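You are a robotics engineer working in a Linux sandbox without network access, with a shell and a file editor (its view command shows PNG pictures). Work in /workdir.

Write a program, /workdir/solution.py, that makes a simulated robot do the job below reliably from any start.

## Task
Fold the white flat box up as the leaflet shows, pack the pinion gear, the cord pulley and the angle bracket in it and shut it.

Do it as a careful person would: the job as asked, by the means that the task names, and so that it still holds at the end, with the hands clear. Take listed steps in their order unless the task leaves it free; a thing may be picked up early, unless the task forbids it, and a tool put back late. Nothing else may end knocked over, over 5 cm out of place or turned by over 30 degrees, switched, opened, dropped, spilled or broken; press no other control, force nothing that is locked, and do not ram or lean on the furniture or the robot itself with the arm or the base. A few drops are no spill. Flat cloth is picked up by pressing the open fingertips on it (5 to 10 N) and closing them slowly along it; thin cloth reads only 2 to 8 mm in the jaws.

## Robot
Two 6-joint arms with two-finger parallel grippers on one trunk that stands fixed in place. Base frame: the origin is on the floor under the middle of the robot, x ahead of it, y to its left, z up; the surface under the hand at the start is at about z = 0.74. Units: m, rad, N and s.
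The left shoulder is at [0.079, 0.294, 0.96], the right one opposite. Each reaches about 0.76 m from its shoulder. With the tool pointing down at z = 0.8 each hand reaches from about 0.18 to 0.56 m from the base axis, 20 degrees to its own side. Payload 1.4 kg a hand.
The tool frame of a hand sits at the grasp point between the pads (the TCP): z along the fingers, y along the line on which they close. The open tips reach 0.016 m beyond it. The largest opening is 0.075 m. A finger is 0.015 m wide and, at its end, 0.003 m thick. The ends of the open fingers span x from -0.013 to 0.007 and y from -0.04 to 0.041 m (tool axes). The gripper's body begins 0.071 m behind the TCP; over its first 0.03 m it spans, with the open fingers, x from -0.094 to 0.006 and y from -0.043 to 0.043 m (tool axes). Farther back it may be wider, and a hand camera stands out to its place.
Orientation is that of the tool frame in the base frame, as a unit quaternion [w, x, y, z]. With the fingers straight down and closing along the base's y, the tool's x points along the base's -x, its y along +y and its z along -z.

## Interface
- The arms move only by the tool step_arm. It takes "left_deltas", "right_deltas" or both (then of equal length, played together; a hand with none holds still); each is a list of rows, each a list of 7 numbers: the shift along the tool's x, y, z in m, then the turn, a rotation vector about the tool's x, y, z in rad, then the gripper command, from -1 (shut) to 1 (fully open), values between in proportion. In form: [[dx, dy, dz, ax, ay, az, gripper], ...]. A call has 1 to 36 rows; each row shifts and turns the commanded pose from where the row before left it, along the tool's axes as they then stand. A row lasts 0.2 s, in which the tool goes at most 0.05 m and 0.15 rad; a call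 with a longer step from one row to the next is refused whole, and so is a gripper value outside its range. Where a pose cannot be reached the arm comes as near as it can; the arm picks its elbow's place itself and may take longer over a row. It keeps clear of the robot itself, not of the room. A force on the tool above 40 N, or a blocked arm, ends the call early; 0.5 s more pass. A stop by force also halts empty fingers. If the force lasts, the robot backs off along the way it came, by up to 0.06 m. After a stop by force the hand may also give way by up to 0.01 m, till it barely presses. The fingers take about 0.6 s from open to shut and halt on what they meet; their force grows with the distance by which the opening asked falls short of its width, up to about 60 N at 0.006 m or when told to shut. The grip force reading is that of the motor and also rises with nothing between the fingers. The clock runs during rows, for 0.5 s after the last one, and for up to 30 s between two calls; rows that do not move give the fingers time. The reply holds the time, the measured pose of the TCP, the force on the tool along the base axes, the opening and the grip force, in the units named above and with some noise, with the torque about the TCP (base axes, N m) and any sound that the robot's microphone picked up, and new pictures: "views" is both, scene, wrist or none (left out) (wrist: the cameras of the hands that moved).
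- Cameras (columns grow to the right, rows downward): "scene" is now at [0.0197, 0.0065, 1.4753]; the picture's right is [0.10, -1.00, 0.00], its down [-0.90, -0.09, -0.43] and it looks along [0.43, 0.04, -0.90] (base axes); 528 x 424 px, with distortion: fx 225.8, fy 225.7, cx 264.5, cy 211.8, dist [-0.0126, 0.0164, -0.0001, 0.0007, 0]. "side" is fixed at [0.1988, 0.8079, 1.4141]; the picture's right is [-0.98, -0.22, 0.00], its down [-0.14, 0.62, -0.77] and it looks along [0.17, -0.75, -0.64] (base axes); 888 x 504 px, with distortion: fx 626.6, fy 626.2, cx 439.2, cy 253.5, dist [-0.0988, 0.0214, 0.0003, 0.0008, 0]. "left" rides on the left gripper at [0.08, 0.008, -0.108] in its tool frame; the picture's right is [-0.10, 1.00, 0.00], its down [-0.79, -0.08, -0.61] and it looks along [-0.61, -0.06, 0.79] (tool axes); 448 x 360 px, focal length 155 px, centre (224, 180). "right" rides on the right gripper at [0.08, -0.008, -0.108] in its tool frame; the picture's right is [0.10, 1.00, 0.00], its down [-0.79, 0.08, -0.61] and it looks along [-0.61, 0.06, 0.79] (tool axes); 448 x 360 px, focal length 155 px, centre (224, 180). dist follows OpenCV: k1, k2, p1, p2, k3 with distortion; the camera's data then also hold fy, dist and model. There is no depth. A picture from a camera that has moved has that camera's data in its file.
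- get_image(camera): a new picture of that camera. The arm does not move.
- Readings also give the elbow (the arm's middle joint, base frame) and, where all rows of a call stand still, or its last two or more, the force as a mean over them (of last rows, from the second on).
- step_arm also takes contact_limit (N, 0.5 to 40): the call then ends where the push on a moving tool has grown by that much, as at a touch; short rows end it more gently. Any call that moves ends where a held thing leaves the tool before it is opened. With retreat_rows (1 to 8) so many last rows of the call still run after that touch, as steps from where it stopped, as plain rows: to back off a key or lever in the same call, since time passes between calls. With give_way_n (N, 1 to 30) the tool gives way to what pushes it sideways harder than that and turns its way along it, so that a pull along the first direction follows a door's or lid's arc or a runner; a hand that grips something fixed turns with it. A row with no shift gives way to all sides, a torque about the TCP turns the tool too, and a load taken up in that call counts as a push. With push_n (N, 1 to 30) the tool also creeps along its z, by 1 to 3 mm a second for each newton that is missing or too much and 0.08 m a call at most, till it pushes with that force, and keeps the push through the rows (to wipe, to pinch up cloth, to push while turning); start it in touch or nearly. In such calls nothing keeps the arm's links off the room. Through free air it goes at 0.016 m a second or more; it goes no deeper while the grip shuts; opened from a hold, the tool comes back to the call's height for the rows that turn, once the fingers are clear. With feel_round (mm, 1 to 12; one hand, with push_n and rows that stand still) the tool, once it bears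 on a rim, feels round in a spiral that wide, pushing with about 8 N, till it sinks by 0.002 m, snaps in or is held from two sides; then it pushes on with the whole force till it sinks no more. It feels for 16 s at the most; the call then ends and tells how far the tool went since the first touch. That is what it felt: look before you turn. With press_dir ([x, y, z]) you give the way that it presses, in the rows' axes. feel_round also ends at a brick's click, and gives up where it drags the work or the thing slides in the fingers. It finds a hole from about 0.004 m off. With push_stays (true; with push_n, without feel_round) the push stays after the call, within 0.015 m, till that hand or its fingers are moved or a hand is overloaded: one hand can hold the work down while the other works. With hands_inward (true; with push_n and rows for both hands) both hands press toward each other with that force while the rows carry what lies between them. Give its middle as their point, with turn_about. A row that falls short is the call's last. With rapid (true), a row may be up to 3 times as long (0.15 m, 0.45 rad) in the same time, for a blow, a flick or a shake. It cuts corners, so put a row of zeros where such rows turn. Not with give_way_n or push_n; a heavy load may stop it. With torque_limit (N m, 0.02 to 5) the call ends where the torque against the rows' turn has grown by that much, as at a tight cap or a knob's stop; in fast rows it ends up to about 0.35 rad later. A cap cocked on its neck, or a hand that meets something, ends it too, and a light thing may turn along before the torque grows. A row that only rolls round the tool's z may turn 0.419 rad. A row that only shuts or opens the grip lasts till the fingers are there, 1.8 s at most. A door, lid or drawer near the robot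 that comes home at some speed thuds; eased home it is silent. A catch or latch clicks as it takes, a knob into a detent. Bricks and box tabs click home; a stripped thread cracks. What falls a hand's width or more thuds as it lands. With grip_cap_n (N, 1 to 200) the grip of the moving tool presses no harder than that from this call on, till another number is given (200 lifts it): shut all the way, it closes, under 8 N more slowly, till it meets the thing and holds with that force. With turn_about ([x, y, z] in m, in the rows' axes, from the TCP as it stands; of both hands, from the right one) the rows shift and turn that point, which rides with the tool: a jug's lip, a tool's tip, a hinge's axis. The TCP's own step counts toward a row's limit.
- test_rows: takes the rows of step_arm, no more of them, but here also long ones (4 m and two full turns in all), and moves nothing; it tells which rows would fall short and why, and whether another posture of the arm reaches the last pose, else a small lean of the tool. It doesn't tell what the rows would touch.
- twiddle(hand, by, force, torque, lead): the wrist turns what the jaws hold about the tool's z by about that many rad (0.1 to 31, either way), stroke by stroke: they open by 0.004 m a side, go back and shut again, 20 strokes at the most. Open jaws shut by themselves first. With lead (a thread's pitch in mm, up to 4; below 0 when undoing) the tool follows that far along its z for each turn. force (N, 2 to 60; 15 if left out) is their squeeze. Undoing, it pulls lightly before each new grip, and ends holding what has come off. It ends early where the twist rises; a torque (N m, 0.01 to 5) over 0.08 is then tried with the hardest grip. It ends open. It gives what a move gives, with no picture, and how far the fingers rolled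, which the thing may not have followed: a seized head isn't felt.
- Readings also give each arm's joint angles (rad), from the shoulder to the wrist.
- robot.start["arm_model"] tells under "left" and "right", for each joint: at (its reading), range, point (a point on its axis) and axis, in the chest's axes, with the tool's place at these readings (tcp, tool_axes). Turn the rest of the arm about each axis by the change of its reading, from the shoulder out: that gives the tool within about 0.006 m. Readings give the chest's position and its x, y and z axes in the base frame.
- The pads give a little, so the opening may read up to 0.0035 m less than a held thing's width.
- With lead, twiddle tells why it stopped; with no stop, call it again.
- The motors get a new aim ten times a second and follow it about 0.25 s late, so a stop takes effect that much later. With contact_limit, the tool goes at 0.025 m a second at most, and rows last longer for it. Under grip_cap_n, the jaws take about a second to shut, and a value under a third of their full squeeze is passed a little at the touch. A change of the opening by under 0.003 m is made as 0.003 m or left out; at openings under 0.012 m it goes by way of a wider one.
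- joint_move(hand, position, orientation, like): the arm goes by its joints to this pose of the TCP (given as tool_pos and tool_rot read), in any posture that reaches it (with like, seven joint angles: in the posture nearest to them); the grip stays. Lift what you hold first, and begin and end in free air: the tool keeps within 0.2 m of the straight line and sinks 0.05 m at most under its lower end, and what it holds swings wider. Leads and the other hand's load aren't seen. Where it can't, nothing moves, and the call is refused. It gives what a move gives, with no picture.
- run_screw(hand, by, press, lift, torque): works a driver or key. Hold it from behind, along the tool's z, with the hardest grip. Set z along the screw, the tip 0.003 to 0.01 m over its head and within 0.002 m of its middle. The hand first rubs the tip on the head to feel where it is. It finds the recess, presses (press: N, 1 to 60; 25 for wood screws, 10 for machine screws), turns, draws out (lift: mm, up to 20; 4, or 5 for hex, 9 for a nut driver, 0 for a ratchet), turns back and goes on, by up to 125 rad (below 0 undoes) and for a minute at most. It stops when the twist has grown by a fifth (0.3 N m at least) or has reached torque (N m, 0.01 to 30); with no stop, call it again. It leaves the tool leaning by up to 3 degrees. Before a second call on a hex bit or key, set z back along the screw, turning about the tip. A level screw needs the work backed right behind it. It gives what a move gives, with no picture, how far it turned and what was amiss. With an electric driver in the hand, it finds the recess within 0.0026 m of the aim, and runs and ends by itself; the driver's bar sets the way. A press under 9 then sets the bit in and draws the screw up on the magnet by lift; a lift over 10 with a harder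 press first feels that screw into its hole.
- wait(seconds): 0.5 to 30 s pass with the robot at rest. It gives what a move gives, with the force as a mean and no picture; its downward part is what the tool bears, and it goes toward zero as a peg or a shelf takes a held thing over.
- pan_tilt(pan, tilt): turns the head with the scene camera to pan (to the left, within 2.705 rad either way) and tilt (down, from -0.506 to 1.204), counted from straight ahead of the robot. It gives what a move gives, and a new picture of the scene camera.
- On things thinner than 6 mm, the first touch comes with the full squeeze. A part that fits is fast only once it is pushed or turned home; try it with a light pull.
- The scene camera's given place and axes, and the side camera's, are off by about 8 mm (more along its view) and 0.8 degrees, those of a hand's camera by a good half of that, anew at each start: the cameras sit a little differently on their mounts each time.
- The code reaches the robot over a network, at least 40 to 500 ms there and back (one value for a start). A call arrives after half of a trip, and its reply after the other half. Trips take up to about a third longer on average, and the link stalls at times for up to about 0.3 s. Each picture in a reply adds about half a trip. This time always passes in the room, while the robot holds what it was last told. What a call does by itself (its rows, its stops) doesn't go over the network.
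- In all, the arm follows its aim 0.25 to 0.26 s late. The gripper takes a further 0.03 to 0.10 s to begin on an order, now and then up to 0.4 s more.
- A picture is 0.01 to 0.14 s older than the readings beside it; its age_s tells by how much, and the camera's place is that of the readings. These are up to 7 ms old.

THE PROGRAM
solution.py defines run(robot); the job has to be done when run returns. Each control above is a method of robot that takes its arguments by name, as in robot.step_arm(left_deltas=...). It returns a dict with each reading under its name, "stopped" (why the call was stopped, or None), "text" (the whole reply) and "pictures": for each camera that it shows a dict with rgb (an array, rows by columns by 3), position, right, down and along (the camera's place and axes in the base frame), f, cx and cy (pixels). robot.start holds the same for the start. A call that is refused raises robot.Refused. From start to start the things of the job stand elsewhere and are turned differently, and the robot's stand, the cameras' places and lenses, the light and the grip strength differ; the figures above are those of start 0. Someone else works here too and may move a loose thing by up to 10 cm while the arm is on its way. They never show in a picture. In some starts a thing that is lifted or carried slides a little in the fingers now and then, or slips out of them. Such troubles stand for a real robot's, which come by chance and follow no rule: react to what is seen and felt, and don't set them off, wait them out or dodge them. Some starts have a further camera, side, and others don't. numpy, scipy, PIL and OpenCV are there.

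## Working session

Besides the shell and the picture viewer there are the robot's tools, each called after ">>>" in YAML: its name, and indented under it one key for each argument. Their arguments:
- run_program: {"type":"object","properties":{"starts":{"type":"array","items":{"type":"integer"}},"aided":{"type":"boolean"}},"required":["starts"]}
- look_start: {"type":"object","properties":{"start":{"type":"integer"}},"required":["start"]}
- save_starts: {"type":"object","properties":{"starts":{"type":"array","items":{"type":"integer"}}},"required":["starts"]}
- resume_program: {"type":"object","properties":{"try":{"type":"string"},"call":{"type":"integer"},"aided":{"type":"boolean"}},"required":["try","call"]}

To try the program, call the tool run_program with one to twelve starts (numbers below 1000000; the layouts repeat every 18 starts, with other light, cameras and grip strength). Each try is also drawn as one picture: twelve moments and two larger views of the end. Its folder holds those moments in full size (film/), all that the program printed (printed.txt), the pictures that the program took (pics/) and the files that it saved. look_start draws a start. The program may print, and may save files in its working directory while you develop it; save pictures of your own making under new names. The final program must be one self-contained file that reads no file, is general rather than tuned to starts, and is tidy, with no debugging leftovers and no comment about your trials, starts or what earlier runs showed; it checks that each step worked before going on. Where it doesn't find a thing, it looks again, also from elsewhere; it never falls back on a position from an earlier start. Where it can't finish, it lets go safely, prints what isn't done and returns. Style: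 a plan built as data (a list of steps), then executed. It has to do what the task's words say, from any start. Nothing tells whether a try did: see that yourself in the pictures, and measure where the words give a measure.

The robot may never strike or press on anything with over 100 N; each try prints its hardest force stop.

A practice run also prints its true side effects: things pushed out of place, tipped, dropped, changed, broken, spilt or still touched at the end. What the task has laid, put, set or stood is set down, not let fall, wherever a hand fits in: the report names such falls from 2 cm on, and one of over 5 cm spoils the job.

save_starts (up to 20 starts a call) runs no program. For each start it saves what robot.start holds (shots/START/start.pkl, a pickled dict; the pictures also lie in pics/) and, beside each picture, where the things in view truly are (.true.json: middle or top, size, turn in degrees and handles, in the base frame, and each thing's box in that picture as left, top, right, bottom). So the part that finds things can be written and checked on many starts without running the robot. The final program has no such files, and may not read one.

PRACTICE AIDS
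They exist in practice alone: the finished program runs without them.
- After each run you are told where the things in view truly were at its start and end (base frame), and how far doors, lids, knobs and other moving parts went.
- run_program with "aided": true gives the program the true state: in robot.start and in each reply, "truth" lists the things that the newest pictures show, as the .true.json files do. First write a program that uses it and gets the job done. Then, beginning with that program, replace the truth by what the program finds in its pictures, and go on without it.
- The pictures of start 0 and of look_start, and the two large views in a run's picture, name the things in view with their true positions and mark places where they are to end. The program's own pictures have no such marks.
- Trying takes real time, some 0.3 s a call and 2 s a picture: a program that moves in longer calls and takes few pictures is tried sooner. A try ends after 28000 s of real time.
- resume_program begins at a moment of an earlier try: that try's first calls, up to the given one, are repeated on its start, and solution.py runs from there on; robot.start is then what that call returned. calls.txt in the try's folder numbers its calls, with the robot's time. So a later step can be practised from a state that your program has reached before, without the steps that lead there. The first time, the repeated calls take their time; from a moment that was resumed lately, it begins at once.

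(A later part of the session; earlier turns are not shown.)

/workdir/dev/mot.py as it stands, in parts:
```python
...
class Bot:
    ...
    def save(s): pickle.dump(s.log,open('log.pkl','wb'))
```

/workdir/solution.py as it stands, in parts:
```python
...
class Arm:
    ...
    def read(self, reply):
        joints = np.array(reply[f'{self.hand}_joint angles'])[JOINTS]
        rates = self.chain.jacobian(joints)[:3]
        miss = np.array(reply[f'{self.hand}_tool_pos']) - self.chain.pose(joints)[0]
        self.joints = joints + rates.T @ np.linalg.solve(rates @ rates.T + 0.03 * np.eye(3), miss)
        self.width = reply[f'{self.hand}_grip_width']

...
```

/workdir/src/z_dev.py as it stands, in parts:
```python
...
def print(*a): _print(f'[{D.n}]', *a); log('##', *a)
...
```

View /workdir/tmp/ends_scene.png

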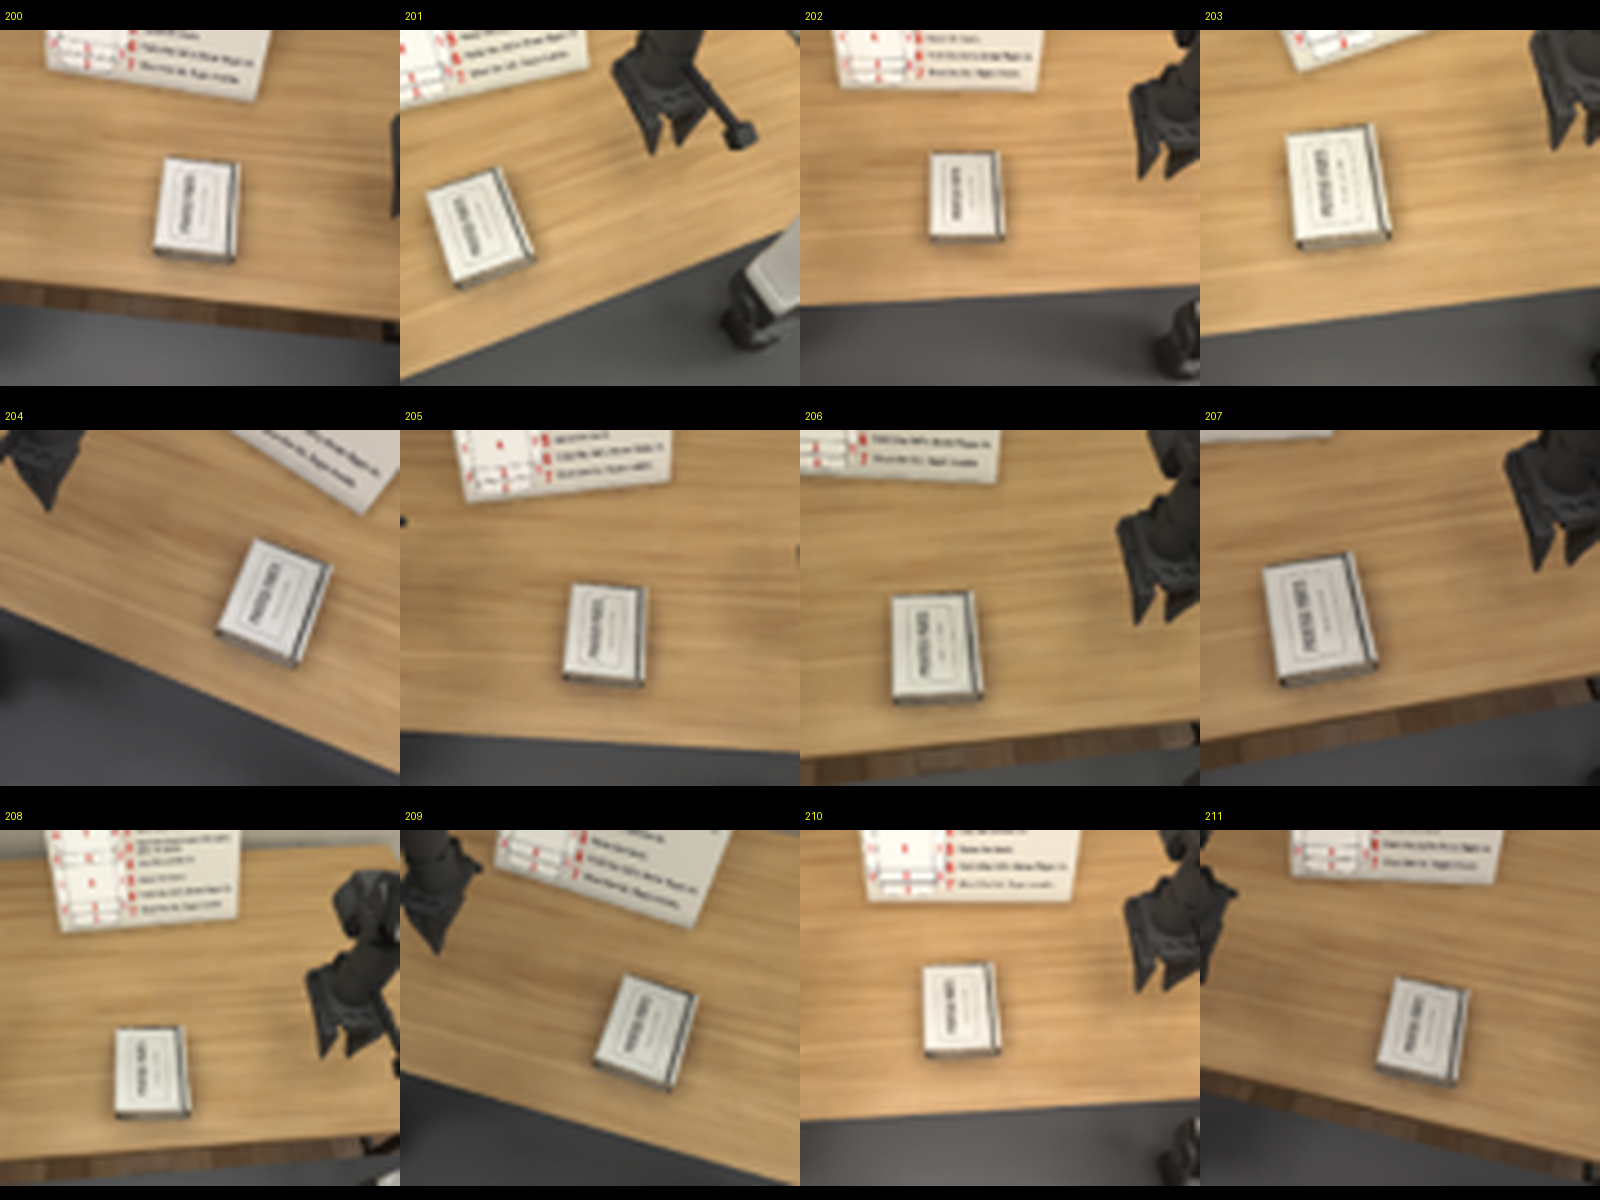

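View /workdir/tmp/ends_hand.png

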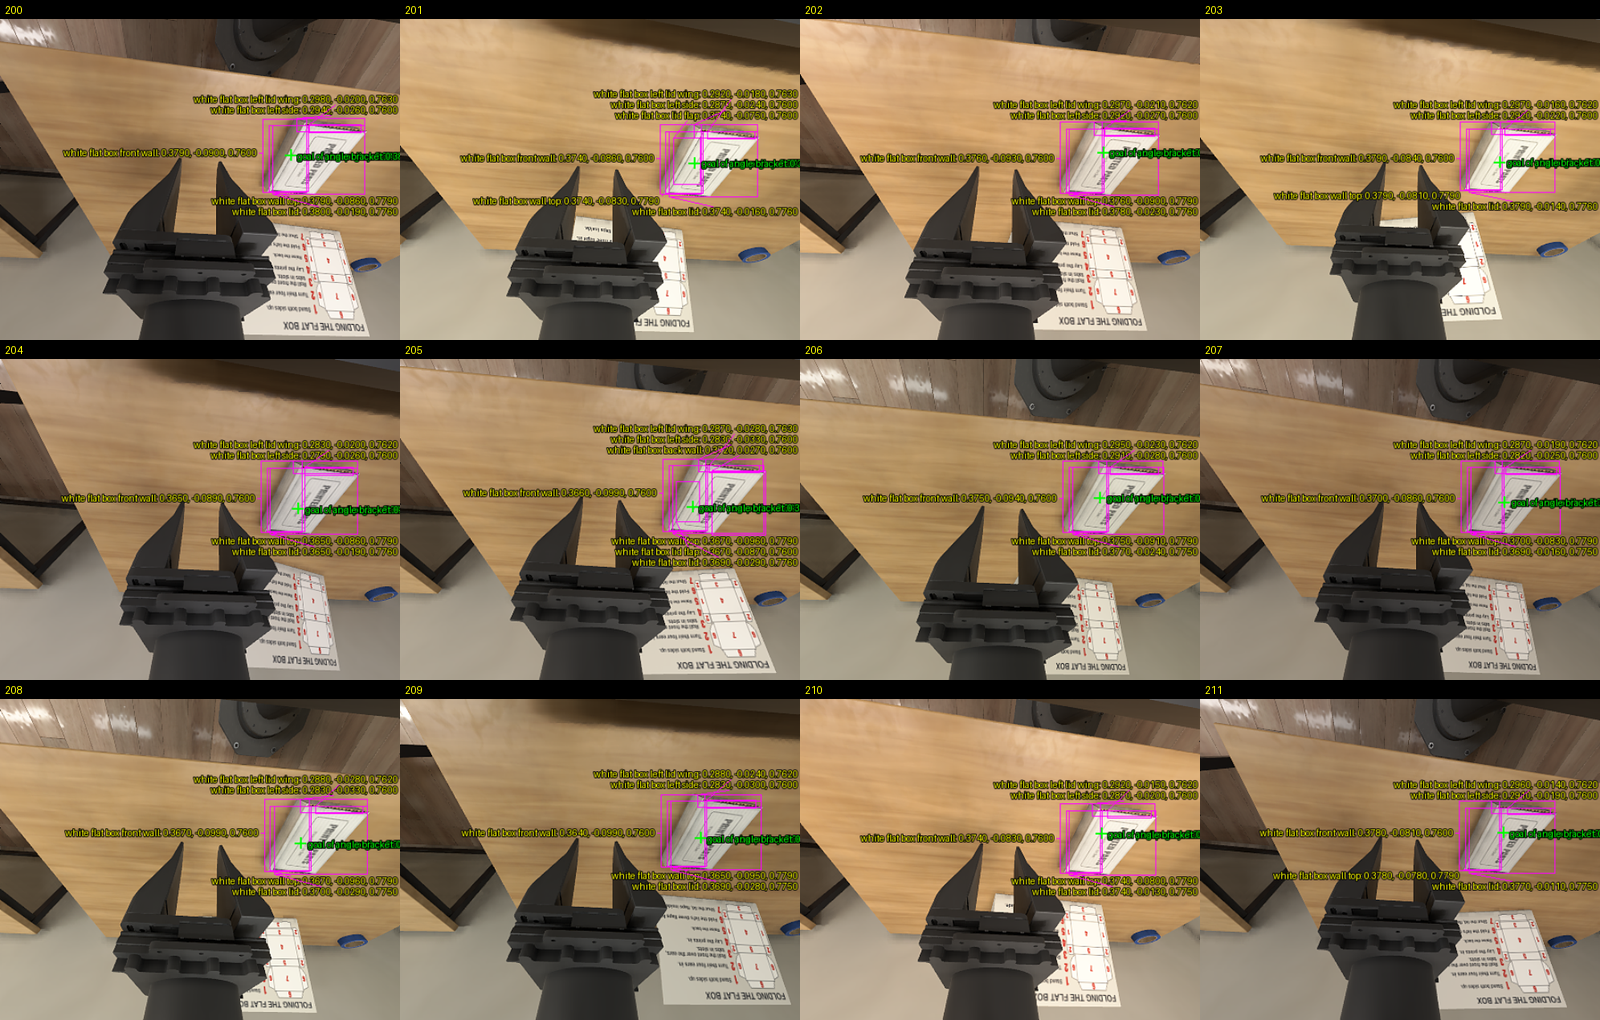

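```bash
cd /workdir; grep -n "#" solution.py | grep -v "# ------" | cut -c1-170 | head -50; echo ---; grep -n -i -E "\b(trial|debug|todo|start [0-9]|run [0-9]|earlier|truth|pickle|aided)\b" solution.py; echo ---; awk 'length>140' solution.py | wc -l; python3 - <<'E'
import ast,re
src=open('solution.py').read(); t=ast.parse(src)
names=[n.name for n in ast.walk(t) if isinstance(n,(ast.FunctionDef,ast.ClassDef))]+[x.id for n in t.body if isinstance(n,ast.Assign) for g in n.targets for x in ast.walk(g) if isinstance(x,ast.Name)]
print('unused:',[n for n in set(names) if len(re.findall(r'\b'+re.escape(n)+r'\b',src))<2 and not n.startswith('__')])
E
```

```text
1660:#
1661:# The box lies sideways, its front to the robot's right. The right hand works on the front,
1662:# its fingers closing along v: the near one is outside the box, the far one toward the lid.
1875:#
1876:# The right hand clasps the rolled front and turns the box so that the left one can work.
1877:# The lid's swing is the sum of the back wall's and the lid's own angle: 180 is shut.
---
1027:            state, _ = self.settle(max(trials, key=lambda trial: self.score(trial, 3)), (4,))
---
0
unused: ['run']
```

>>> run_program:
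  starts: [212,213,214,215,216,217]
  aided: false

```text
start 212: the program ran to its end; ended at 821 s after 303 calls; force stops 0; side effects: none; picture: runs/081_start212/film.png
truly, at the start (base frame, m): white flat box middle [0.344, -0.122, 0.741], turned -90.0 degrees; pinion gear middle [0.342, 0.173, 0.751], turned -16.0 degrees; white flat box inside top [0.346, -0.122, 0.743], turned -90.0 degrees; cord pulley middle [0.236, -0.298, 0.75], turned -31.0 degrees; angle bracket middle [0.431, -0.3, 0.751], turned 9.0 degrees; white flat box left front ear middle [0.261, -0.017, 0.741], turned to 0.0 degrees (shut 90.0, open 0.0); white flat box left side middle [0.343, -0.017, 0.741], turned to 0.0 degrees (shut 90.0, open 0.0); white flat box right side middle [0.344, -0.227, 0.741], turned to 0.0 degrees (shut 90.0, open 0.0); white flat box right front ear middle [0.263, -0.227, 0.741], turned to 0.0 degrees (shut 90.0, open 0.0); white flat box right back ear middle [0.425, -0.226, 0.741], turned to 0.0 degrees (shut 90.0, open 0.0); white flat box left back ear middle [0.424, -0.017, 0.741], turned to 0.0 degrees (shut 90.0, open 0.0); white flat box front wall middle [0.263, -0.122, 0.741], turned to -0.0 degrees (shut 90.0, open 0.0); white flat box wall top middle [0.241, -0.122, 0.741], turned to -0.0 degrees (shut 90.0, open 0.0); white flat box inner wall middle [0.219, -0.123, 0.741], turned to 0.0 degrees (shut 90.0, open 0.0); white flat box right lid wing middle [0.504, -0.216, 0.741], turned to 0.0 degrees (shut 90.0, open 0.0); white flat box back wall middle [0.425, -0.121, 0.741], turned to -0.0 degrees (shut 90.0, open 0.0)
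truly, at the end (base frame, m): white flat box middle [0.378, -0.026, 0.741], turned 0.0 degrees; pinion gear middle [0.327, -0.024, 0.754], turned -2.0 degrees; white flat box inside top [0.378, -0.024, 0.743], turned 0.0 degrees; cord pulley middle [0.365, 0.008, 0.753], turned -32.0 degrees; angle bracket middle [0.412, -0.033, 0.754], turned 0.0 degrees; white flat box wall top middle [0.378, -0.086, 0.779], turned to 84.6 degrees (shut 90.0, open 0.0); white flat box left front ear middle [0.314, -0.086, 0.76], turned to 89.5 degrees (shut 90.0, open 0.0); white flat box front wall middle [0.378, -0.089, 0.76], turned to 89.2 degrees (shut 90.0, open 0.0); white flat box inner wall middle [0.378, -0.082, 0.761], turned to 94.4 degrees (shut 90.0, open 0.0); white flat box lid flap middle [0.378, -0.077, 0.762], turned to 83.9 degrees (shut 90.0, open 0.0); white flat box right front ear middle [0.442, -0.085, 0.76], turned to 89.5 degrees (shut 90.0, open 0.0); white flat box left back ear middle [0.312, 0.033, 0.76], turned to 89.2 degrees (shut 90.0, open 0.0); white flat box left side middle [0.291, -0.026, 0.76], turned to 89.7 degrees (shut 90.0, open 0.0); white flat box back wall middle [0.378, 0.038, 0.76], turned to 86.0 degrees (shut 90.0, open 0.0); white flat box left lid wing middle [0.296, -0.021, 0.764], turned to 91.1 degrees (shut 90.0, open 0.0); white flat box lid middle [0.378, -0.019, 0.777], turned to 94.9 degrees (shut 90.0, open 0.0)
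truly, parts that move: white flat box left front ear turns from 90 (shut) to 0 (open) degrees: 0 at the start, -24.7 to 148.2 on the way, 89.5 at the end; white flat box left side turns from 90 (shut) to 0 (open) degrees: 0 at the start, 0 to 144.7 on the way, 89.7 at the end; white flat box right side turns from 90 (shut) to 0 (open) degrees: 0 at the start, 0 to 145.1 on the way, 88.5 at the end; white flat box right front ear turns from 90 (shut) to 0 (open) degrees: 0 at the start, -25.8 to 148.3 on the way, 89.5 at the end; white flat box right back ear turns from 90 (shut) to 0 (open) degrees: 0 at the start, -25.7 to 145.2 on the way, 89.2 at the end; white flat box left back ear turns from 90 (shut) to 0 (open) degrees: 0 at the start, -24.7 to 146.6 on the way, 89.2 at the end; white flat box front wall turns from 90 (shut) to 0 (open) degrees: -0 at the start, -0 to 90.7 on the way, 89.2 at the end; white flat box wall top turns from 90 (shut) to 0 (open) degrees: -0 at the start, -0 to 98.5 on the way, 84.6 at the end
The box is folded, packed and shut.

start 213: the program ran to its end; ended at 723 s after 311 calls; force stops 1, the hardest at 40 N; side effects: none; picture: runs/081_start213/film.png
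truly, at the start (base frame, m): white flat box middle [0.294, -0.026, 0.741], turned -86.0 degrees; pinion gear middle [0.369, 0.164, 0.751], turned -37.0 degrees; white flat box inside top [0.296, -0.026, 0.743], turned -86.0 degrees; cord pulley middle [0.476, -0.221, 0.75], turned -119.0 degrees; angle bracket middle [0.303, -0.24, 0.751], turned -3.0 degrees; white flat box right side middle [0.302, -0.131, 0.741], turned to 0.0 degrees (shut 90.0, open 0.0); white flat box left side middle [0.287, 0.079, 0.741], turned to 0.0 degrees (shut 90.0, open 0.0); white flat box right back ear middle [0.382, -0.125, 0.741], turned to 0.0 degrees (shut 90.0, open 0.0); white flat box left front ear middle [0.205, 0.073, 0.741], turned to 0.0 degrees (shut 90.0, open 0.0); white flat box right front ear middle [0.22, -0.136, 0.741], turned to 0.0 degrees (shut 90.0, open 0.0); white flat box left back ear middle [0.367, 0.084, 0.741], turned to 0.0 degrees (shut 90.0, open 0.0); white flat box front wall middle [0.213, -0.031, 0.741], turned to -0.0 degrees (shut 90.0, open 0.0); white flat box wall top middle [0.192, -0.033, 0.741], turned to -0.0 degrees (shut 90.0, open 0.0); white flat box back wall middle [0.376, -0.02, 0.741], turned to -0.0 degrees (shut 90.0, open 0.0); white flat box inner wall middle [0.17, -0.034, 0.741], turned to -0.0 degrees (shut 90.0, open 0.0); white flat box right lid wing middle [0.46, -0.11, 0.741], turned to 0.0 degrees (shut 90.0, open 0.0)
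truly, at the end (base frame, m): white flat box middle [0.382, -0.027, 0.741], turned 0.0 degrees; pinion gear middle [0.329, -0.026, 0.754], turned -22.0 degrees; white flat box inside top [0.382, -0.025, 0.743], turned 0.0 degrees; cord pulley middle [0.373, 0.006, 0.753], turned -120.0 degrees; angle bracket middle [0.419, -0.035, 0.754], turned 0.0 degrees; white flat box wall top middle [0.382, -0.086, 0.779], turned to 86.3 degrees (shut 90.0, open 0.0); white flat box left front ear middle [0.318, -0.087, 0.76], turned to 89.5 degrees (shut 90.0, open 0.0); white flat box front wall middle [0.382, -0.09, 0.76], turned to 89.2 degrees (shut 90.0, open 0.0); white flat box inner wall middle [0.382, -0.083, 0.761], turned to 92.6 degrees (shut 90.0, open 0.0); white flat box lid flap middle [0.382, -0.078, 0.759], turned to 82.8 degrees (shut 90.0, open 0.0); white flat box right front ear middle [0.446, -0.086, 0.76], turned to 89.5 degrees (shut 90.0, open 0.0); white flat box left back ear middle [0.316, 0.032, 0.76], turned to 89.2 degrees (shut 90.0, open 0.0); white flat box left side middle [0.295, -0.027, 0.76], turned to 89.8 degrees (shut 90.0, open 0.0); white flat box back wall middle [0.382, 0.037, 0.76], turned to 86.3 degrees (shut 90.0, open 0.0); white flat box left lid wing middle [0.3, -0.022, 0.762], turned to 91.2 degrees (shut 90.0, open 0.0); white flat box lid middle [0.382, -0.019, 0.776], turned to 96.3 degrees (shut 90.0, open 0.0)
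truly, parts that move: white flat box right side turns from 90 (shut) to 0 (open) degrees: 0 at the start, 0 to 144.5 on the way, 88.7 at the end; white flat box left side turns from 90 (shut) to 0 (open) degrees: 0 at the start, 0 to 145.1 on the way, 89.8 at the end; white flat box right back ear turns from 90 (shut) to 0 (open) degrees: 0 at the start, -24.2 to 149.7 on the way, 89.2 at the end; white flat box left front ear turns from 90 (shut) to 0 (open) degrees: 0 at the start, -26 to 149 on the way, 89.5 at the end; white flat box right front ear turns from 90 (shut) to 0 (open) degrees: 0 at the start, -24.2 to 148.1 on the way, 89.5 at the end; white flat box left back ear turns from 90 (shut) to 0 (open) degrees: 0 at the start, -26 to 150.1 on the way, 89.2 at the end; white flat box front wall turns from 90 (shut) to 0 (open) degrees: -0 at the start, -0.1 to 90.8 on the way, 89.2 at the end; white flat box wall top turns from 90 (shut) to 0 (open) degrees: -0 at the start, -0 to 98.5 on the way, 86.3 at the end
The box is folded, packed and shut.

start 214: the program ran to its end; ended at 725 s after 307 calls; force stops 0; side effects: none; picture: runs/081_start214/film.png
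truly, at the start (base frame, m): white flat box middle [0.347, 0.117, 0.741], turned -76.0 degrees; pinion gear middle [0.355, 0.315, 0.751], turned -12.0 degrees; white flat box inside top [0.348, 0.117, 0.743], turned -76.0 degrees; cord pulley middle [0.304, -0.167, 0.75], turned -79.0 degrees; angle bracket middle [0.405, -0.086, 0.751], turned -114.0 degrees; white flat box left side middle [0.321, 0.219, 0.741], turned to 0.0 degrees (shut 90.0, open 0.0); white flat box left back ear middle [0.399, 0.238, 0.741], turned to 0.0 degrees (shut 90.0, open 0.0); white flat box right front ear middle [0.292, -0.005, 0.741], turned to 0.0 degrees (shut 90.0, open 0.0); white flat box back wall middle [0.425, 0.137, 0.741], turned to -0.0 degrees (shut 90.0, open 0.0); white flat box left front ear middle [0.242, 0.199, 0.741], turned to 0.0 degrees (shut 90.0, open 0.0); white flat box right side middle [0.372, 0.015, 0.741], turned to 0.0 degrees (shut 90.0, open 0.0); white flat box front wall middle [0.268, 0.097, 0.741], turned to -0.0 degrees (shut 90.0, open 0.0); white flat box wall top middle [0.246, 0.092, 0.741], turned to -0.0 degrees (shut 90.0, open 0.0); white flat box left lid wing middle [0.478, 0.248, 0.741], turned to 0.0 degrees (shut 90.0, open 0.0); white flat box lid middle [0.499, 0.155, 0.741], turned to -0.0 degrees (shut 90.0, open 0.0); white flat box inner wall middle [0.226, 0.087, 0.741], turned to 0.0 degrees (shut 90.0, open 0.0)
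truly, at the end (base frame, m): white flat box middle [0.368, -0.036, 0.741], turned -4.0 degrees; pinion gear middle [0.319, -0.03, 0.754], turned -14.0 degrees; white flat box inside top [0.368, -0.034, 0.743], turned -4.0 degrees; cord pulley middle [0.36, -0.002, 0.753], turned -95.0 degrees; angle bracket middle [0.391, -0.045, 0.754], turned 176.0 degrees; white flat box wall top middle [0.364, -0.095, 0.779], turned to 86.9 degrees (shut 90.0, open 0.0); white flat box left front ear middle [0.301, -0.091, 0.76], turned to 89.5 degrees (shut 90.0, open 0.0); white flat box front wall middle [0.364, -0.098, 0.76], turned to 89.2 degrees (shut 90.0, open 0.0); white flat box inner wall middle [0.364, -0.091, 0.761], turned to 92.0 degrees (shut 90.0, open 0.0); white flat box lid flap middle [0.365, -0.087, 0.758], turned to 82.2 degrees (shut 90.0, open 0.0); white flat box left back ear middle [0.307, 0.028, 0.76], turned to 89.7 degrees (shut 90.0, open 0.0); white flat box back wall middle [0.372, 0.028, 0.76], turned to 86.3 degrees (shut 90.0, open 0.0); white flat box left side middle [0.282, -0.03, 0.76], turned to 89.9 degrees (shut 90.0, open 0.0); white flat box lid middle [0.368, -0.028, 0.775], turned to 96.9 degrees (shut 90.0, open 0.0); white flat box left lid wing middle [0.287, -0.025, 0.762], turned to 90.7 degrees (shut 90.0, open 0.0); white flat box right back ear middle [0.437, 0.019, 0.76], turned to 89.6 degrees (shut 90.0, open 0.0)
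truly, parts that move: white flat box left side turns from 90 (shut) to 0 (open) degrees: 0 at the start, 0 to 144.4 on the way, 89.9 at the end; white flat box left back ear turns from 90 (shut) to 0 (open) degrees: 0 at the start, -23.8 to 148.3 on the way, 89.7 at the end; white flat box right front ear turns from 90 (shut) to 0 (open) degrees: 0 at the start, -30.6 to 148.5 on the way, 89.4 at the end; white flat box back wall turns from 90 (shut) to 0 (open) degrees: -0 at the start, -6.6 to 90.9 on the way, 86.3 at the end; white flat box left front ear turns from 90 (shut) to 0 (open) degrees: 0 at the start, -23.9 to 148.7 on the way, 89.5 at the end; white flat box right side turns from 90 (shut) to 0 (open) degrees: 0 at the start, 0 to 146.9 on the way, 89.9 at the end; white flat box front wall turns from 90 (shut) to 0 (open) degrees: -0 at the start, -0 to 90.7 on the way, 89.2 at the end; white flat box wall top turns from 90 (shut) to 0 (open) degrees: -0 at the start, -0 to 98.5 on the way, 86.9 at the end
The box is folded, packed and shut.

start 215: the program ran to its end; ended at 746 s after 299 calls; force stops 1, the hardest at 40 N; side effects: none; picture: runs/081_start215/film.png
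truly, at the start (base frame, m): white flat box middle [0.382, -0.129, 0.741], turned -85.0 degrees; pinion gear middle [0.359, 0.118, 0.751], turned 151.0 degrees; white flat box inside top [0.384, -0.129, 0.743], turned -85.0 degrees; cord pulley middle [0.586, -0.293, 0.75], turned -74.0 degrees; angle bracket middle [0.458, -0.314, 0.751], turned -173.0 degrees; white flat box left front ear middle [0.291, -0.033, 0.741], turned to 0.0 degrees (shut 90.0, open 0.0); white flat box right front ear middle [0.311, -0.241, 0.741], turned to 0.0 degrees (shut 90.0, open 0.0); white flat box left side middle [0.372, -0.025, 0.741], turned to 0.0 degrees (shut 90.0, open 0.0); white flat box right side middle [0.392, -0.234, 0.741], turned to 0.0 degrees (shut 90.0, open 0.0); white flat box wall top middle [0.28, -0.139, 0.741], turned to -0.0 degrees (shut 90.0, open 0.0); white flat box front wall middle [0.301, -0.137, 0.741], turned to -0.0 degrees (shut 90.0, open 0.0); white flat box inner wall middle [0.258, -0.141, 0.741], turned to -0.0 degrees (shut 90.0, open 0.0); white flat box right back ear middle [0.472, -0.226, 0.741], turned to 0.0 degrees (shut 90.0, open 0.0); white flat box left back ear middle [0.452, -0.017, 0.741], turned to 0.0 degrees (shut 90.0, open 0.0); white flat box back wall middle [0.463, -0.122, 0.741], turned to -0.0 degrees (shut 90.0, open 0.0); white flat box right lid wing middle [0.55, -0.209, 0.741], turned to 0.0 degrees (shut 90.0, open 0.0)
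truly, at the end (base frame, m): white flat box middle [0.371, -0.023, 0.741], turned 0.0 degrees; pinion gear middle [0.321, -0.02, 0.754], turned 165.0 degrees; white flat box inside top [0.371, -0.021, 0.743], turned 0.0 degrees; cord pulley middle [0.361, 0.009, 0.753], turned -75.0 degrees; angle bracket middle [0.391, -0.03, 0.754], turned -179.0 degrees; white flat box wall top middle [0.371, -0.083, 0.779], turned to 86.4 degrees (shut 90.0, open 0.0); white flat box left front ear middle [0.307, -0.083, 0.76], turned to 89.5 degrees (shut 90.0, open 0.0); white flat box front wall middle [0.371, -0.086, 0.76], turned to 89.2 degrees (shut 90.0, open 0.0); white flat box inner wall middle [0.371, -0.079, 0.761], turned to 92.5 degrees (shut 90.0, open 0.0); white flat box lid flap middle [0.371, -0.074, 0.758], turned to 82.4 degrees (shut 90.0, open 0.0); white flat box left back ear middle [0.305, 0.036, 0.76], turned to 89.2 degrees (shut 90.0, open 0.0); white flat box left side middle [0.284, -0.023, 0.76], turned to 89.9 degrees (shut 90.0, open 0.0); white flat box back wall middle [0.371, 0.041, 0.76], turned to 86.3 degrees (shut 90.0, open 0.0); white flat box left lid wing middle [0.289, -0.018, 0.762], turned to 90.5 degrees (shut 90.0, open 0.0); white flat box lid middle [0.371, -0.016, 0.775], turned to 96.7 degrees (shut 90.0, open 0.0); white flat box right back ear middle [0.436, 0.037, 0.76], turned to 89.2 degrees (shut 90.0, open 0.0)
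truly, parts that move: white flat box left front ear turns from 90 (shut) to 0 (open) degrees: 0 at the start, -28.3 to 149.2 on the way, 89.5 at the end; white flat box right front ear turns from 90 (shut) to 0 (open) degrees: 0 at the start, -26 to 148.8 on the way, 89.4 at the end; white flat box left side turns from 90 (shut) to 0 (open) degrees: 0 at the start, 0 to 146.4 on the way, 89.9 at the end; white flat box right side turns from 90 (shut) to 0 (open) degrees: 0 at the start, 0 to 145.1 on the way, 88.7 at the end; white flat box wall top turns from 90 (shut) to 0 (open) degrees: -0 at the start, -0 to 98.6 on the way, 86.4 at the end; white flat box front wall turns from 90 (shut) to 0 (open) degrees: -0 at the start, -0.1 to 90.8 on the way, 89.2 at the end; white flat box inner wall turns from 90 (shut) to 0 (open) degrees: -0 at the start, -0 to 110.6 on the way, 92.5 at the end; white flat box right back ear turns from 90 (shut) to 0 (open) degrees: 0 at the start, -25.9 to 147.9 on the way, 89.2 at the end
The box is folded, packed and shut.

start 216: the program ran to its end; ended at 675 s after 301 calls; force stops 0; side effects: none; picture: runs/081_start216/film.png
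truly, at the start (base frame, m): white flat box middle [0.394, 0.121, 0.741], turned -105.0 degrees; pinion gear middle [0.246, 0.295, 0.751], turned 155.0 degrees; white flat box inside top [0.396, 0.121, 0.743], turned -105.0 degrees; cord pulley middle [0.327, -0.13, 0.75], turned 113.0 degrees; angle bracket middle [0.496, -0.062, 0.751], turned 154.0 degrees; white flat box left front ear middle [0.343, 0.244, 0.741], turned to 0.0 degrees (shut 90.0, open 0.0); white flat box left side middle [0.422, 0.223, 0.741], turned to 0.0 degrees (shut 90.0, open 0.0); white flat box left back ear middle [0.499, 0.201, 0.741], turned to 0.0 degrees (shut 90.0, open 0.0); white flat box front wall middle [0.316, 0.143, 0.741], turned to -0.0 degrees (shut 90.0, open 0.0); white flat box wall top middle [0.295, 0.148, 0.741], turned to -0.0 degrees (shut 90.0, open 0.0); white flat box inner wall middle [0.274, 0.154, 0.741], turned to 0.0 degrees (shut 90.0, open 0.0); white flat box back wall middle [0.472, 0.1, 0.741], turned to -0.0 degrees (shut 90.0, open 0.0); white flat box left lid wing middle [0.573, 0.171, 0.741], turned to 0.0 degrees (shut 90.0, open 0.0); white flat box right front ear middle [0.287, 0.042, 0.741], turned to 0.0 degrees (shut 90.0, open 0.0); white flat box lid middle [0.546, 0.08, 0.741], turned to -0.0 degrees (shut 90.0, open 0.0); white flat box right side middle [0.366, 0.02, 0.741], turned to 0.0 degrees (shut 90.0, open 0.0)
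truly, at the end (base frame, m): white flat box middle [0.38, -0.024, 0.741], turned -1.0 degrees; pinion gear middle [0.328, -0.023, 0.754], turned -132.0 degrees; white flat box inside top [0.38, -0.022, 0.743], turned -1.0 degrees; cord pulley middle [0.369, 0.009, 0.753], turned 99.0 degrees; angle bracket middle [0.403, -0.033, 0.754], turned 179.0 degrees; white flat box wall top middle [0.379, -0.083, 0.779], turned to 84.6 degrees (shut 90.0, open 0.0); white flat box left front ear middle [0.315, -0.082, 0.76], turned to 89.5 degrees (shut 90.0, open 0.0); white flat box front wall middle [0.379, -0.087, 0.76], turned to 89.2 degrees (shut 90.0, open 0.0); white flat box inner wall middle [0.379, -0.079, 0.761], turned to 94.2 degrees (shut 90.0, open 0.0); white flat box lid flap middle [0.379, -0.075, 0.758], turned to 82.1 degrees (shut 90.0, open 0.0); white flat box right front ear middle [0.443, -0.085, 0.76], turned to 89.5 degrees (shut 90.0, open 0.0); white flat box left back ear middle [0.316, 0.037, 0.76], turned to 89.7 degrees (shut 90.0, open 0.0); white flat box back wall middle [0.381, 0.04, 0.76], turned to 86.3 degrees (shut 90.0, open 0.0); white flat box left side middle [0.294, -0.022, 0.76], turned to 89.9 degrees (shut 90.0, open 0.0); white flat box left lid wing middle [0.298, -0.016, 0.762], turned to 89.8 degrees (shut 90.0, open 0.0); white flat box lid middle [0.38, -0.016, 0.775], turned to 97.0 degrees (shut 90.0, open 0.0)
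truly, parts that move: white flat box left front ear turns from 90 (shut) to 0 (open) degrees: 0 at the start, -22.1 to 148.9 on the way, 89.5 at the end; white flat box left side turns from 90 (shut) to 0 (open) degrees: 0 at the start, 0 to 143.7 on the way, 89.9 at the end; white flat box left back ear turns from 90 (shut) to 0 (open) degrees: 0 at the start, -22.1 to 149.9 on the way, 89.7 at the end; white flat box front wall turns from 90 (shut) to 0 (open) degrees: -0 at the start, -0 to 90.7 on the way, 89.2 at the end; white flat box wall top turns from 90 (shut) to 0 (open) degrees: -0 at the start, -0 to 98.5 on the way, 84.6 at the end; white flat box inner wall turns from 90 (shut) to 0 (open) degrees: 0 at the start, 0 to 109.6 on the way, 94.2 at the end; white flat box back wall turns from 90 (shut) to 0 (open) degrees: -0 at the start, -7.9 to 90.8 on the way, 86.3 at the end; white flat box left lid wing turns from 90 (shut) to 0 (open) degrees: 0 at the start, 0 to 152.1 on the way, 89.8 at the end
The box is folded, packed and shut.

start 217: the program ran to its end; ended at 712 s after 316 calls; force stops 0; side effects: none; picture: runs/081_start217/film.png
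truly, at the start (base frame, m): white flat box middle [0.288, 0.094, 0.741], turned -93.0 degrees; pinion gear middle [0.313, 0.309, 0.751], turned -137.0 degrees; white flat box inside top [0.29, 0.094, 0.743], turned -93.0 degrees; cord pulley middle [0.418, -0.144, 0.75], turned -120.0 degrees; angle bracket middle [0.197, -0.146, 0.751], turned 46.0 degrees; white flat box right side middle [0.283, -0.011, 0.741], turned to 0.0 degrees (shut 90.0, open 0.0); white flat box right front ear middle [0.202, -0.007, 0.741], turned to 0.0 degrees (shut 90.0, open 0.0); white flat box right back ear middle [0.364, -0.014, 0.741], turned to 0.0 degrees (shut 90.0, open 0.0); white flat box front wall middle [0.207, 0.098, 0.741], turned to -0.0 degrees (shut 90.0, open 0.0); white flat box wall top middle [0.185, 0.099, 0.741], turned to -0.0 degrees (shut 90.0, open 0.0); white flat box back wall middle [0.369, 0.09, 0.741], turned to -0.0 degrees (shut 90.0, open 0.0); white flat box right lid wing middle [0.443, -0.009, 0.741], turned to 0.0 degrees (shut 90.0, open 0.0); white flat box inner wall middle [0.164, 0.1, 0.741], turned to 0.0 degrees (shut 90.0, open 0.0); white flat box left side middle [0.293, 0.199, 0.741], turned to 0.0 degrees (shut 90.0, open 0.0); white flat box left front ear middle [0.211, 0.202, 0.741], turned to 0.0 degrees (shut 90.0, open 0.0); white flat box left back ear middle [0.373, 0.195, 0.741], turned to 0.0 degrees (shut 90.0, open 0.0)
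truly, at the end (base frame, m): white flat box middle [0.364, -0.024, 0.741], turned 0.0 degrees; pinion gear middle [0.31, -0.023, 0.754], turned -136.0 degrees; white flat box inside top [0.364, -0.022, 0.743], turned 0.0 degrees; cord pulley middle [0.349, 0.01, 0.753], turned -113.0 degrees; angle bracket middle [0.381, -0.032, 0.754], turned -179.0 degrees; white flat box wall top middle [0.363, -0.083, 0.779], turned to 86.2 degrees (shut 90.0, open 0.0); white flat box left front ear middle [0.299, -0.083, 0.76], turned to 89.5 degrees (shut 90.0, open 0.0); white flat box front wall middle [0.363, -0.087, 0.76], turned to 89.2 degrees (shut 90.0, open 0.0); white flat box inner wall middle [0.363, -0.079, 0.761], turned to 92.7 degrees (shut 90.0, open 0.0); white flat box lid flap middle [0.363, -0.075, 0.759], turned to 82.7 degrees (shut 90.0, open 0.0); white flat box right front ear middle [0.427, -0.084, 0.76], turned to 89.5 degrees (shut 90.0, open 0.0); white flat box left back ear middle [0.299, 0.036, 0.76], turned to 89.2 degrees (shut 90.0, open 0.0); white flat box back wall middle [0.364, 0.04, 0.76], turned to 86.3 degrees (shut 90.0, open 0.0); white flat box left side middle [0.277, -0.023, 0.76], turned to 89.8 degrees (shut 90.0, open 0.0); white flat box left lid wing middle [0.282, -0.018, 0.762], turned to 91.2 degrees (shut 90.0, open 0.0); white flat box lid middle [0.364, -0.016, 0.776], turned to 96.4 degrees (shut 90.0, open 0.0)
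truly, parts that move: white flat box right side turns from 90 (shut) to 0 (open) degrees: 0 at the start, 0 to 146.6 on the way, 88.7 at the end; white flat box right front ear turns from 90 (shut) to 0 (open) degrees: 0 at the start, -29.4 to 148.3 on the way, 89.5 at the end; white flat box right back ear turns from 90 (shut) to 0 (open) degrees: 0 at the start, -29.4 to 145.3 on the way, 89.2 at the end; white flat box front wall turns from 90 (shut) to 0 (open) degrees: -0 at the start, -0.1 to 90.7 on the way, 89.2 at the end; white flat box wall top turns from 90 (shut) to 0 (open) degrees: -0 at the start, -0 to 98.2 on the way, 86.2 at the end; white flat box back wall turns from 90 (shut) to 0 (open) degrees: -0 at the start, -3.1 to 90.9 on the way, 86.3 at the end; white flat box right lid wing turns from 90 (shut) to 0 (open) degrees: 0 at the start, 0 to 155 on the way, 92.1 at the end; white flat box inner wall turns from 90 (shut) to 0 (open) degrees: 0 at the start, 0 to 109.3 on the way, 92.7 at the end
Could not pack the cord pulley: there is no way to take the cord pulley
The box is folded, packed and shut.
```

```bash
cd /workdir; cmp solution.py runs/081_start217/solution.py && echo same; python3 - <<'E'
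from PIL import Image, ImageDraw
import glob
runs=sorted(glob.glob('runs/081_*'))
sheet=Image.new('RGB',(3*480,2*420))
for i,r in enumerate(runs):
    f=Image.open(r+'/film.png').convert('RGB')
    a=f.crop((1050,420,1210,553)).resize((480,400),Image.LANCZOS)
    sheet.paste(a,(i%3*480,i//3*420+20)); ImageDraw.Draw(sheet).text((i%3*480+5,i//3*420+5),r[-3:],fill='yellow')
sheet.save('tmp/ends_scene2.png')
E
ls runs/081_start217 runs/081_start217/pics | head -12; grep -c . runs/081_start217/calls.txt
```

```text
same
runs/081_start217:
calls.txt
film
film.png
pics
printed.txt
solution.py

runs/081_start217/pics:
000_left.json
000_left.png
000_right.json
316
```

View /workdir/tmp/ends_scene2.png

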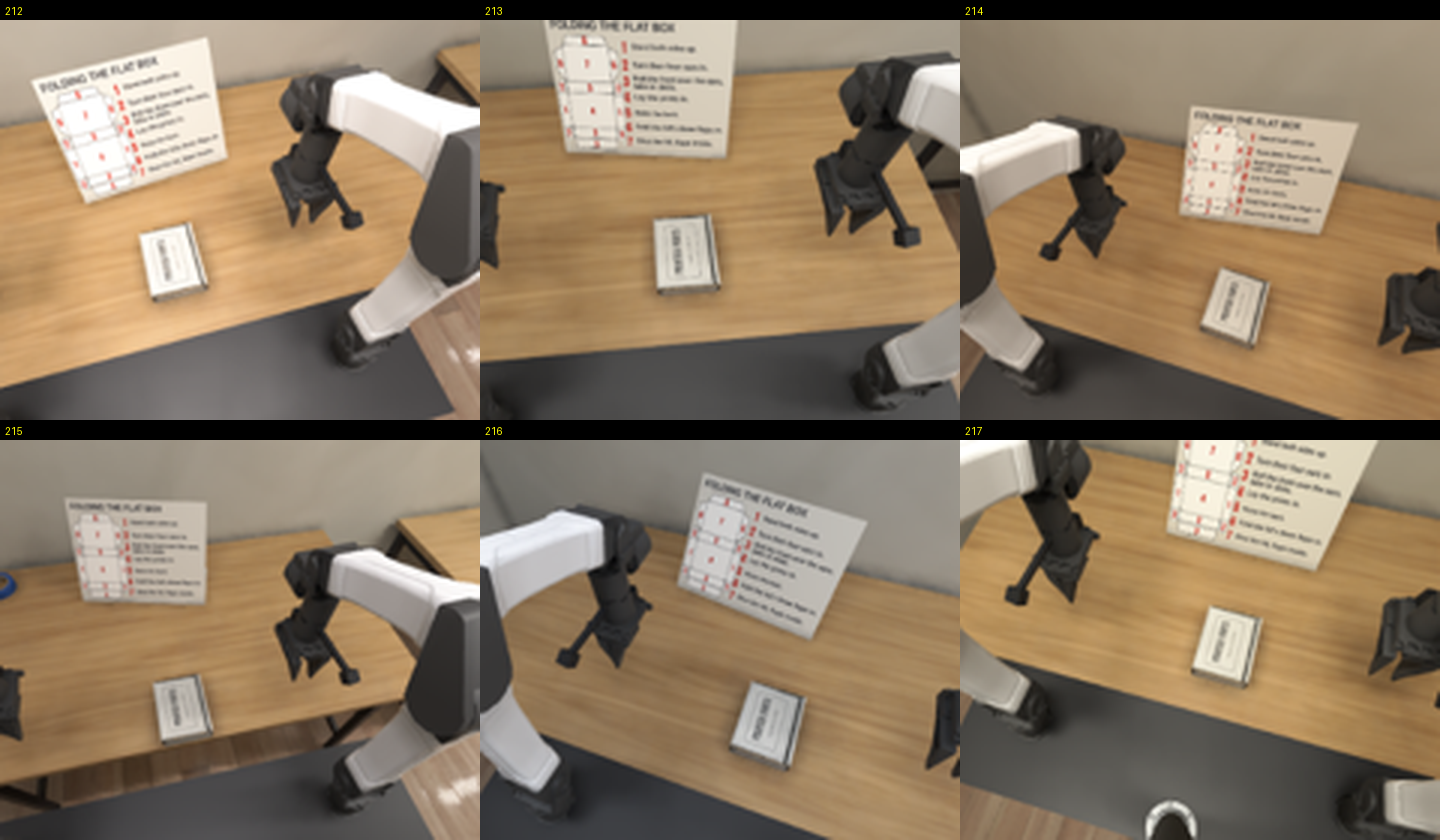

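View /workdir/runs/081_start217/film.png

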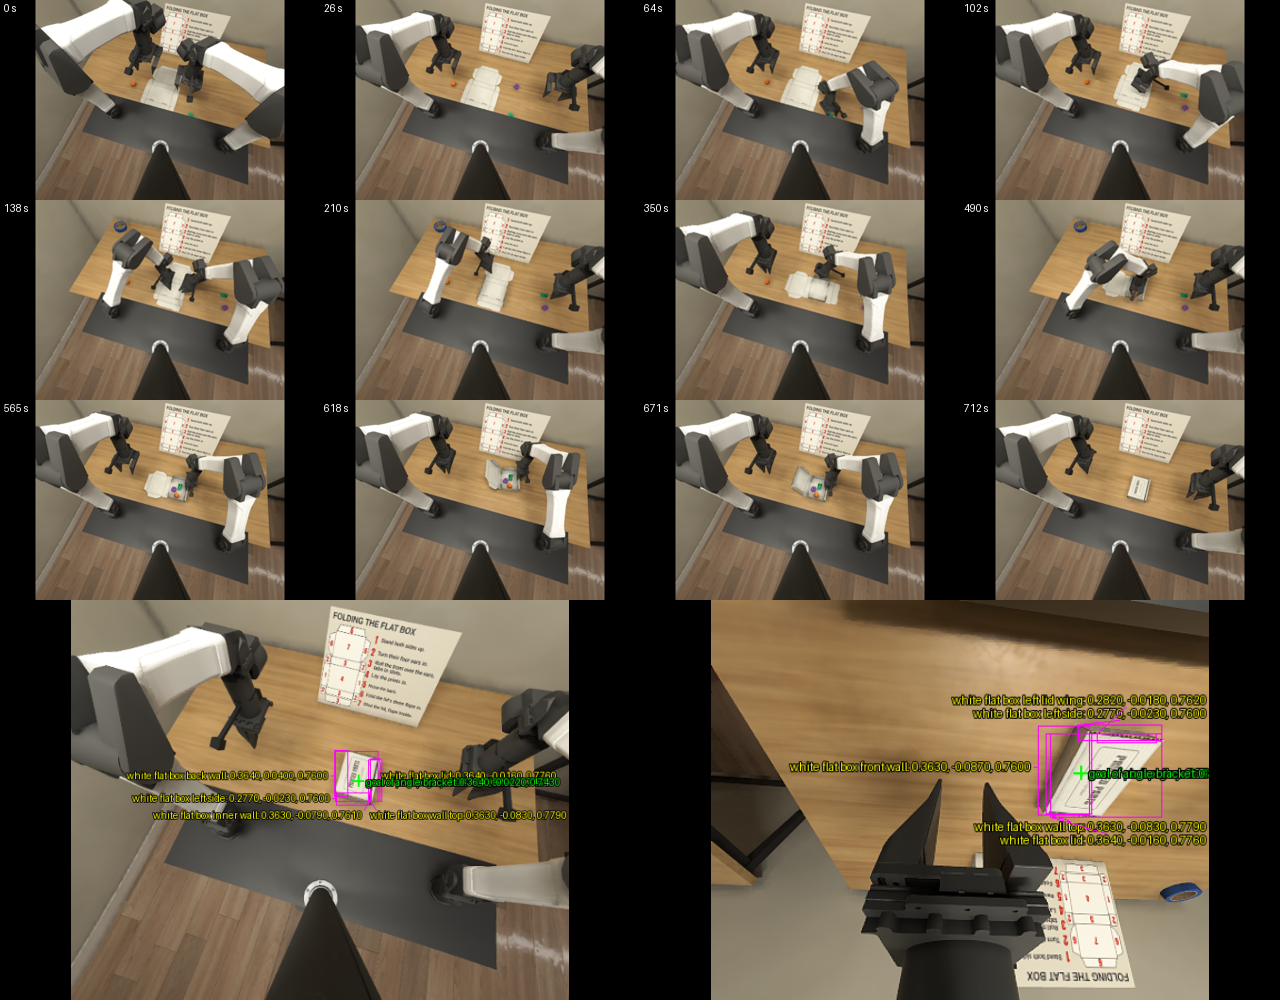

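```bash
cd /workdir; awk '$2>485 && $2<535' runs/081_start217/calls.txt | tr '\n' ';'; echo; ls runs/081_start217/pics/*.png | sed 's/.*\///' | tr '\n' ' ' | tail -c 900; echo; grep -n "no way to take" -B32 -A6 solution.py | head -90
```

```text
213 486.6 s step_arm;214 486.8 s get_image;215 489.5 s step_arm;216 491.4 s step_arm;217 491.5 s get_image;218 494.7 s step_arm;219 497.0 s step_arm;220 497.1 s get_image;221 499.4 s step_arm;222 501.1 s step_arm;223 502.9 s step_arm;224 503.0 s get_image;225 503.2 s get_image;226 503.5 s get_image;227 503.7 s get_image;228 506.2 s step_arm;229 506.4 s get_image;230 508.3 s step_arm;231 510.7 s step_arm;232 513.4 s step_arm;233 516.5 s step_arm;234 518.4 s step_arm;235 518.5 s get_image;236 520.4 s step_arm;237 520.5 s get_image;238 522.3 s step_arm;239 524.9 s step_arm;240 529.8 s step_arm;241 529.9 s get_image;242 532.7 s step_arm;243 534.5 s step_arm;244 534.6 s get_image;
ight.png 080_scene.png 082_right.png 088_right.png 092_left.png 095_right.png 101_right.png 105_left.png 111_left.png 114_right.png 117_left.png 122_left.png 125_left.png 129_right.png 137_right.png 139_right.png 146_right.png 149_right.png 155_right.png 157_right.png 160_left.png 168_left.png 170_left.png 177_left.png 180_right.png 186_right.png 189_left.png 198_right.png 210_right.png 212_left.png 215_right.png 220_right.png 222_right.png 241_right.png 243_right.png 245_right.png 248_left.png 252_left.png 256_left.png 259_right.png 263_scene.png 264_scene.png 265_left.png 266_right.png 268_right.png 274_right.png 276_right.png 281_right.png 284_right.png 286_right.png 290_right.png 293_right.png 295_scene.png 296_left.png 297_right.png 299_right.png 303_scene.png 310_scene.png 312_scene.png 314_left.png 322_scene.png 324_left.png 333_scene.png 340_scene.png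 347_right.png 358_scene.png 
1405-                     + [place + np.array(disc(22, 22)) * MM for place in other_parts(job, name)])
1406-
1407-
1408-def choose_grasp(job, name, pitches, last=None):
1409-    """The handiest grasp that the part's place allows, preferring one like the last."""
1410-    part, (x, y, yaw, _), options = PARTS[name], job.parts[name], []
1411-    for hand in HANDS:
1412-        if part.is_round:
1413-            grips = [(x, y, face, part.width, 0) for face in range(-90, 91, 15)]
1414-        else:
1415-            grips = [(x - 0.008 * cos(yaw), y - 0.008 * sin(yaw), wrap(yaw + turn + skew), part.width, abs(skew))
1416-                     for turn in (0, 180) for skew in (0, -10, 10, -20, 20)]
1417-            grips += [(x, y, wrap(yaw + turn), 0.0415, 25) for turn in (90, 270)]
1418-            grips += [(x, y, face, 0.048, 70) for face in (0, -15, 15)]
1419-        for *place, face, width, awkward in grips:
1420-            for pitch in pitches:
1421-                cost = abs(pitch) + 0.15 * abs(face - azimuth(hand, x, y) / 2) + awkward
1422-                cost += 60 * (y * SIGN[hand] > 0)
1423-                if last and (last.hand, last.pitch) == (hand, pitch) and abs(face - last.face) < 14:
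1424-                    cost -= 15
1425-                options.append((cost, Grasp(hand, *place, face, pitch, width)))
1426-    obstacles = obstacles_for(job, name)
1427-    options.sort(key=lambda option: option[0])
1428-    return next((grasp for avoided in (np.vstack([obstacles, FAR_SIDE]), obstacles)
1429-                 for _, grasp in options if grasp.possible(job, avoided, 0.022)), None)
1430-
1431-
1432-def pick(job, name, pitches):
1433-    """Looks at a part from just above it until it lies as expected, and takes it."""
1434-    grasp = choose_grasp(job, name, pitches)
1435-    for _ in range(4):
1436-        if not grasp:
1437:            raise Trouble(f'there is no way to take the {name}')
1438-        hand = grasp.hand
1439-        job.away(OTHER[hand])
1440-        job.move({hand: job.over(hand, grasp.lookout(APPROACH)) + [grasp.lookout(CARRYING)]})
1441-        seen = find_part(name, job.eye.view(hand)[0])
1442-        if not seen:
1443-            raise Trouble(f'the {name} is no longer there')
```

```bash
cd /workdir; ls runs/081_start217/pics/*.png | sed 's/.*\///' | tr '\n' ' ' | head -c 500; echo; python3 - <<'E'
from PIL import Image, ImageDraw
names=['256_left','259_right','263_scene','264_scene','265_left','266_right','268_right','274_right']
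sheet=Image.new('RGB',(4*420,2*350))
for i,n in enumerate(names):
    a=Image.open(f'runs/081_start217/pics/{n}.png').convert('RGB').resize((420,337))
    sheet.paste(a,(i%4*420,i//4*350+13)); ImageDraw.Draw(sheet).text((i%4*420+5,i//4*350),n,fill='yellow')
sheet.save('tmp/a.png')
E
```

```text
000_left.png 000_right.png 000_scene.png 000_side.png 002_scene.png 004_left.png 007_left.png 009_left.png 012_right.png 014_right.png 017_right.png 019_scene.png 020_scene.png 021_left.png 022_right.png 024_right.png 032_right.png 036_left.png 044_left.png 047_right.png 055_right.png 058_right.png 063_scene.png 065_left.png 068_left.png 070_left.png 073_right.png 075_right.png 078_right.png 080_scene.png 082_right.png 088_right.png 092_left.png 095_right.png 101_right.png 105_left.png 111_left.
```

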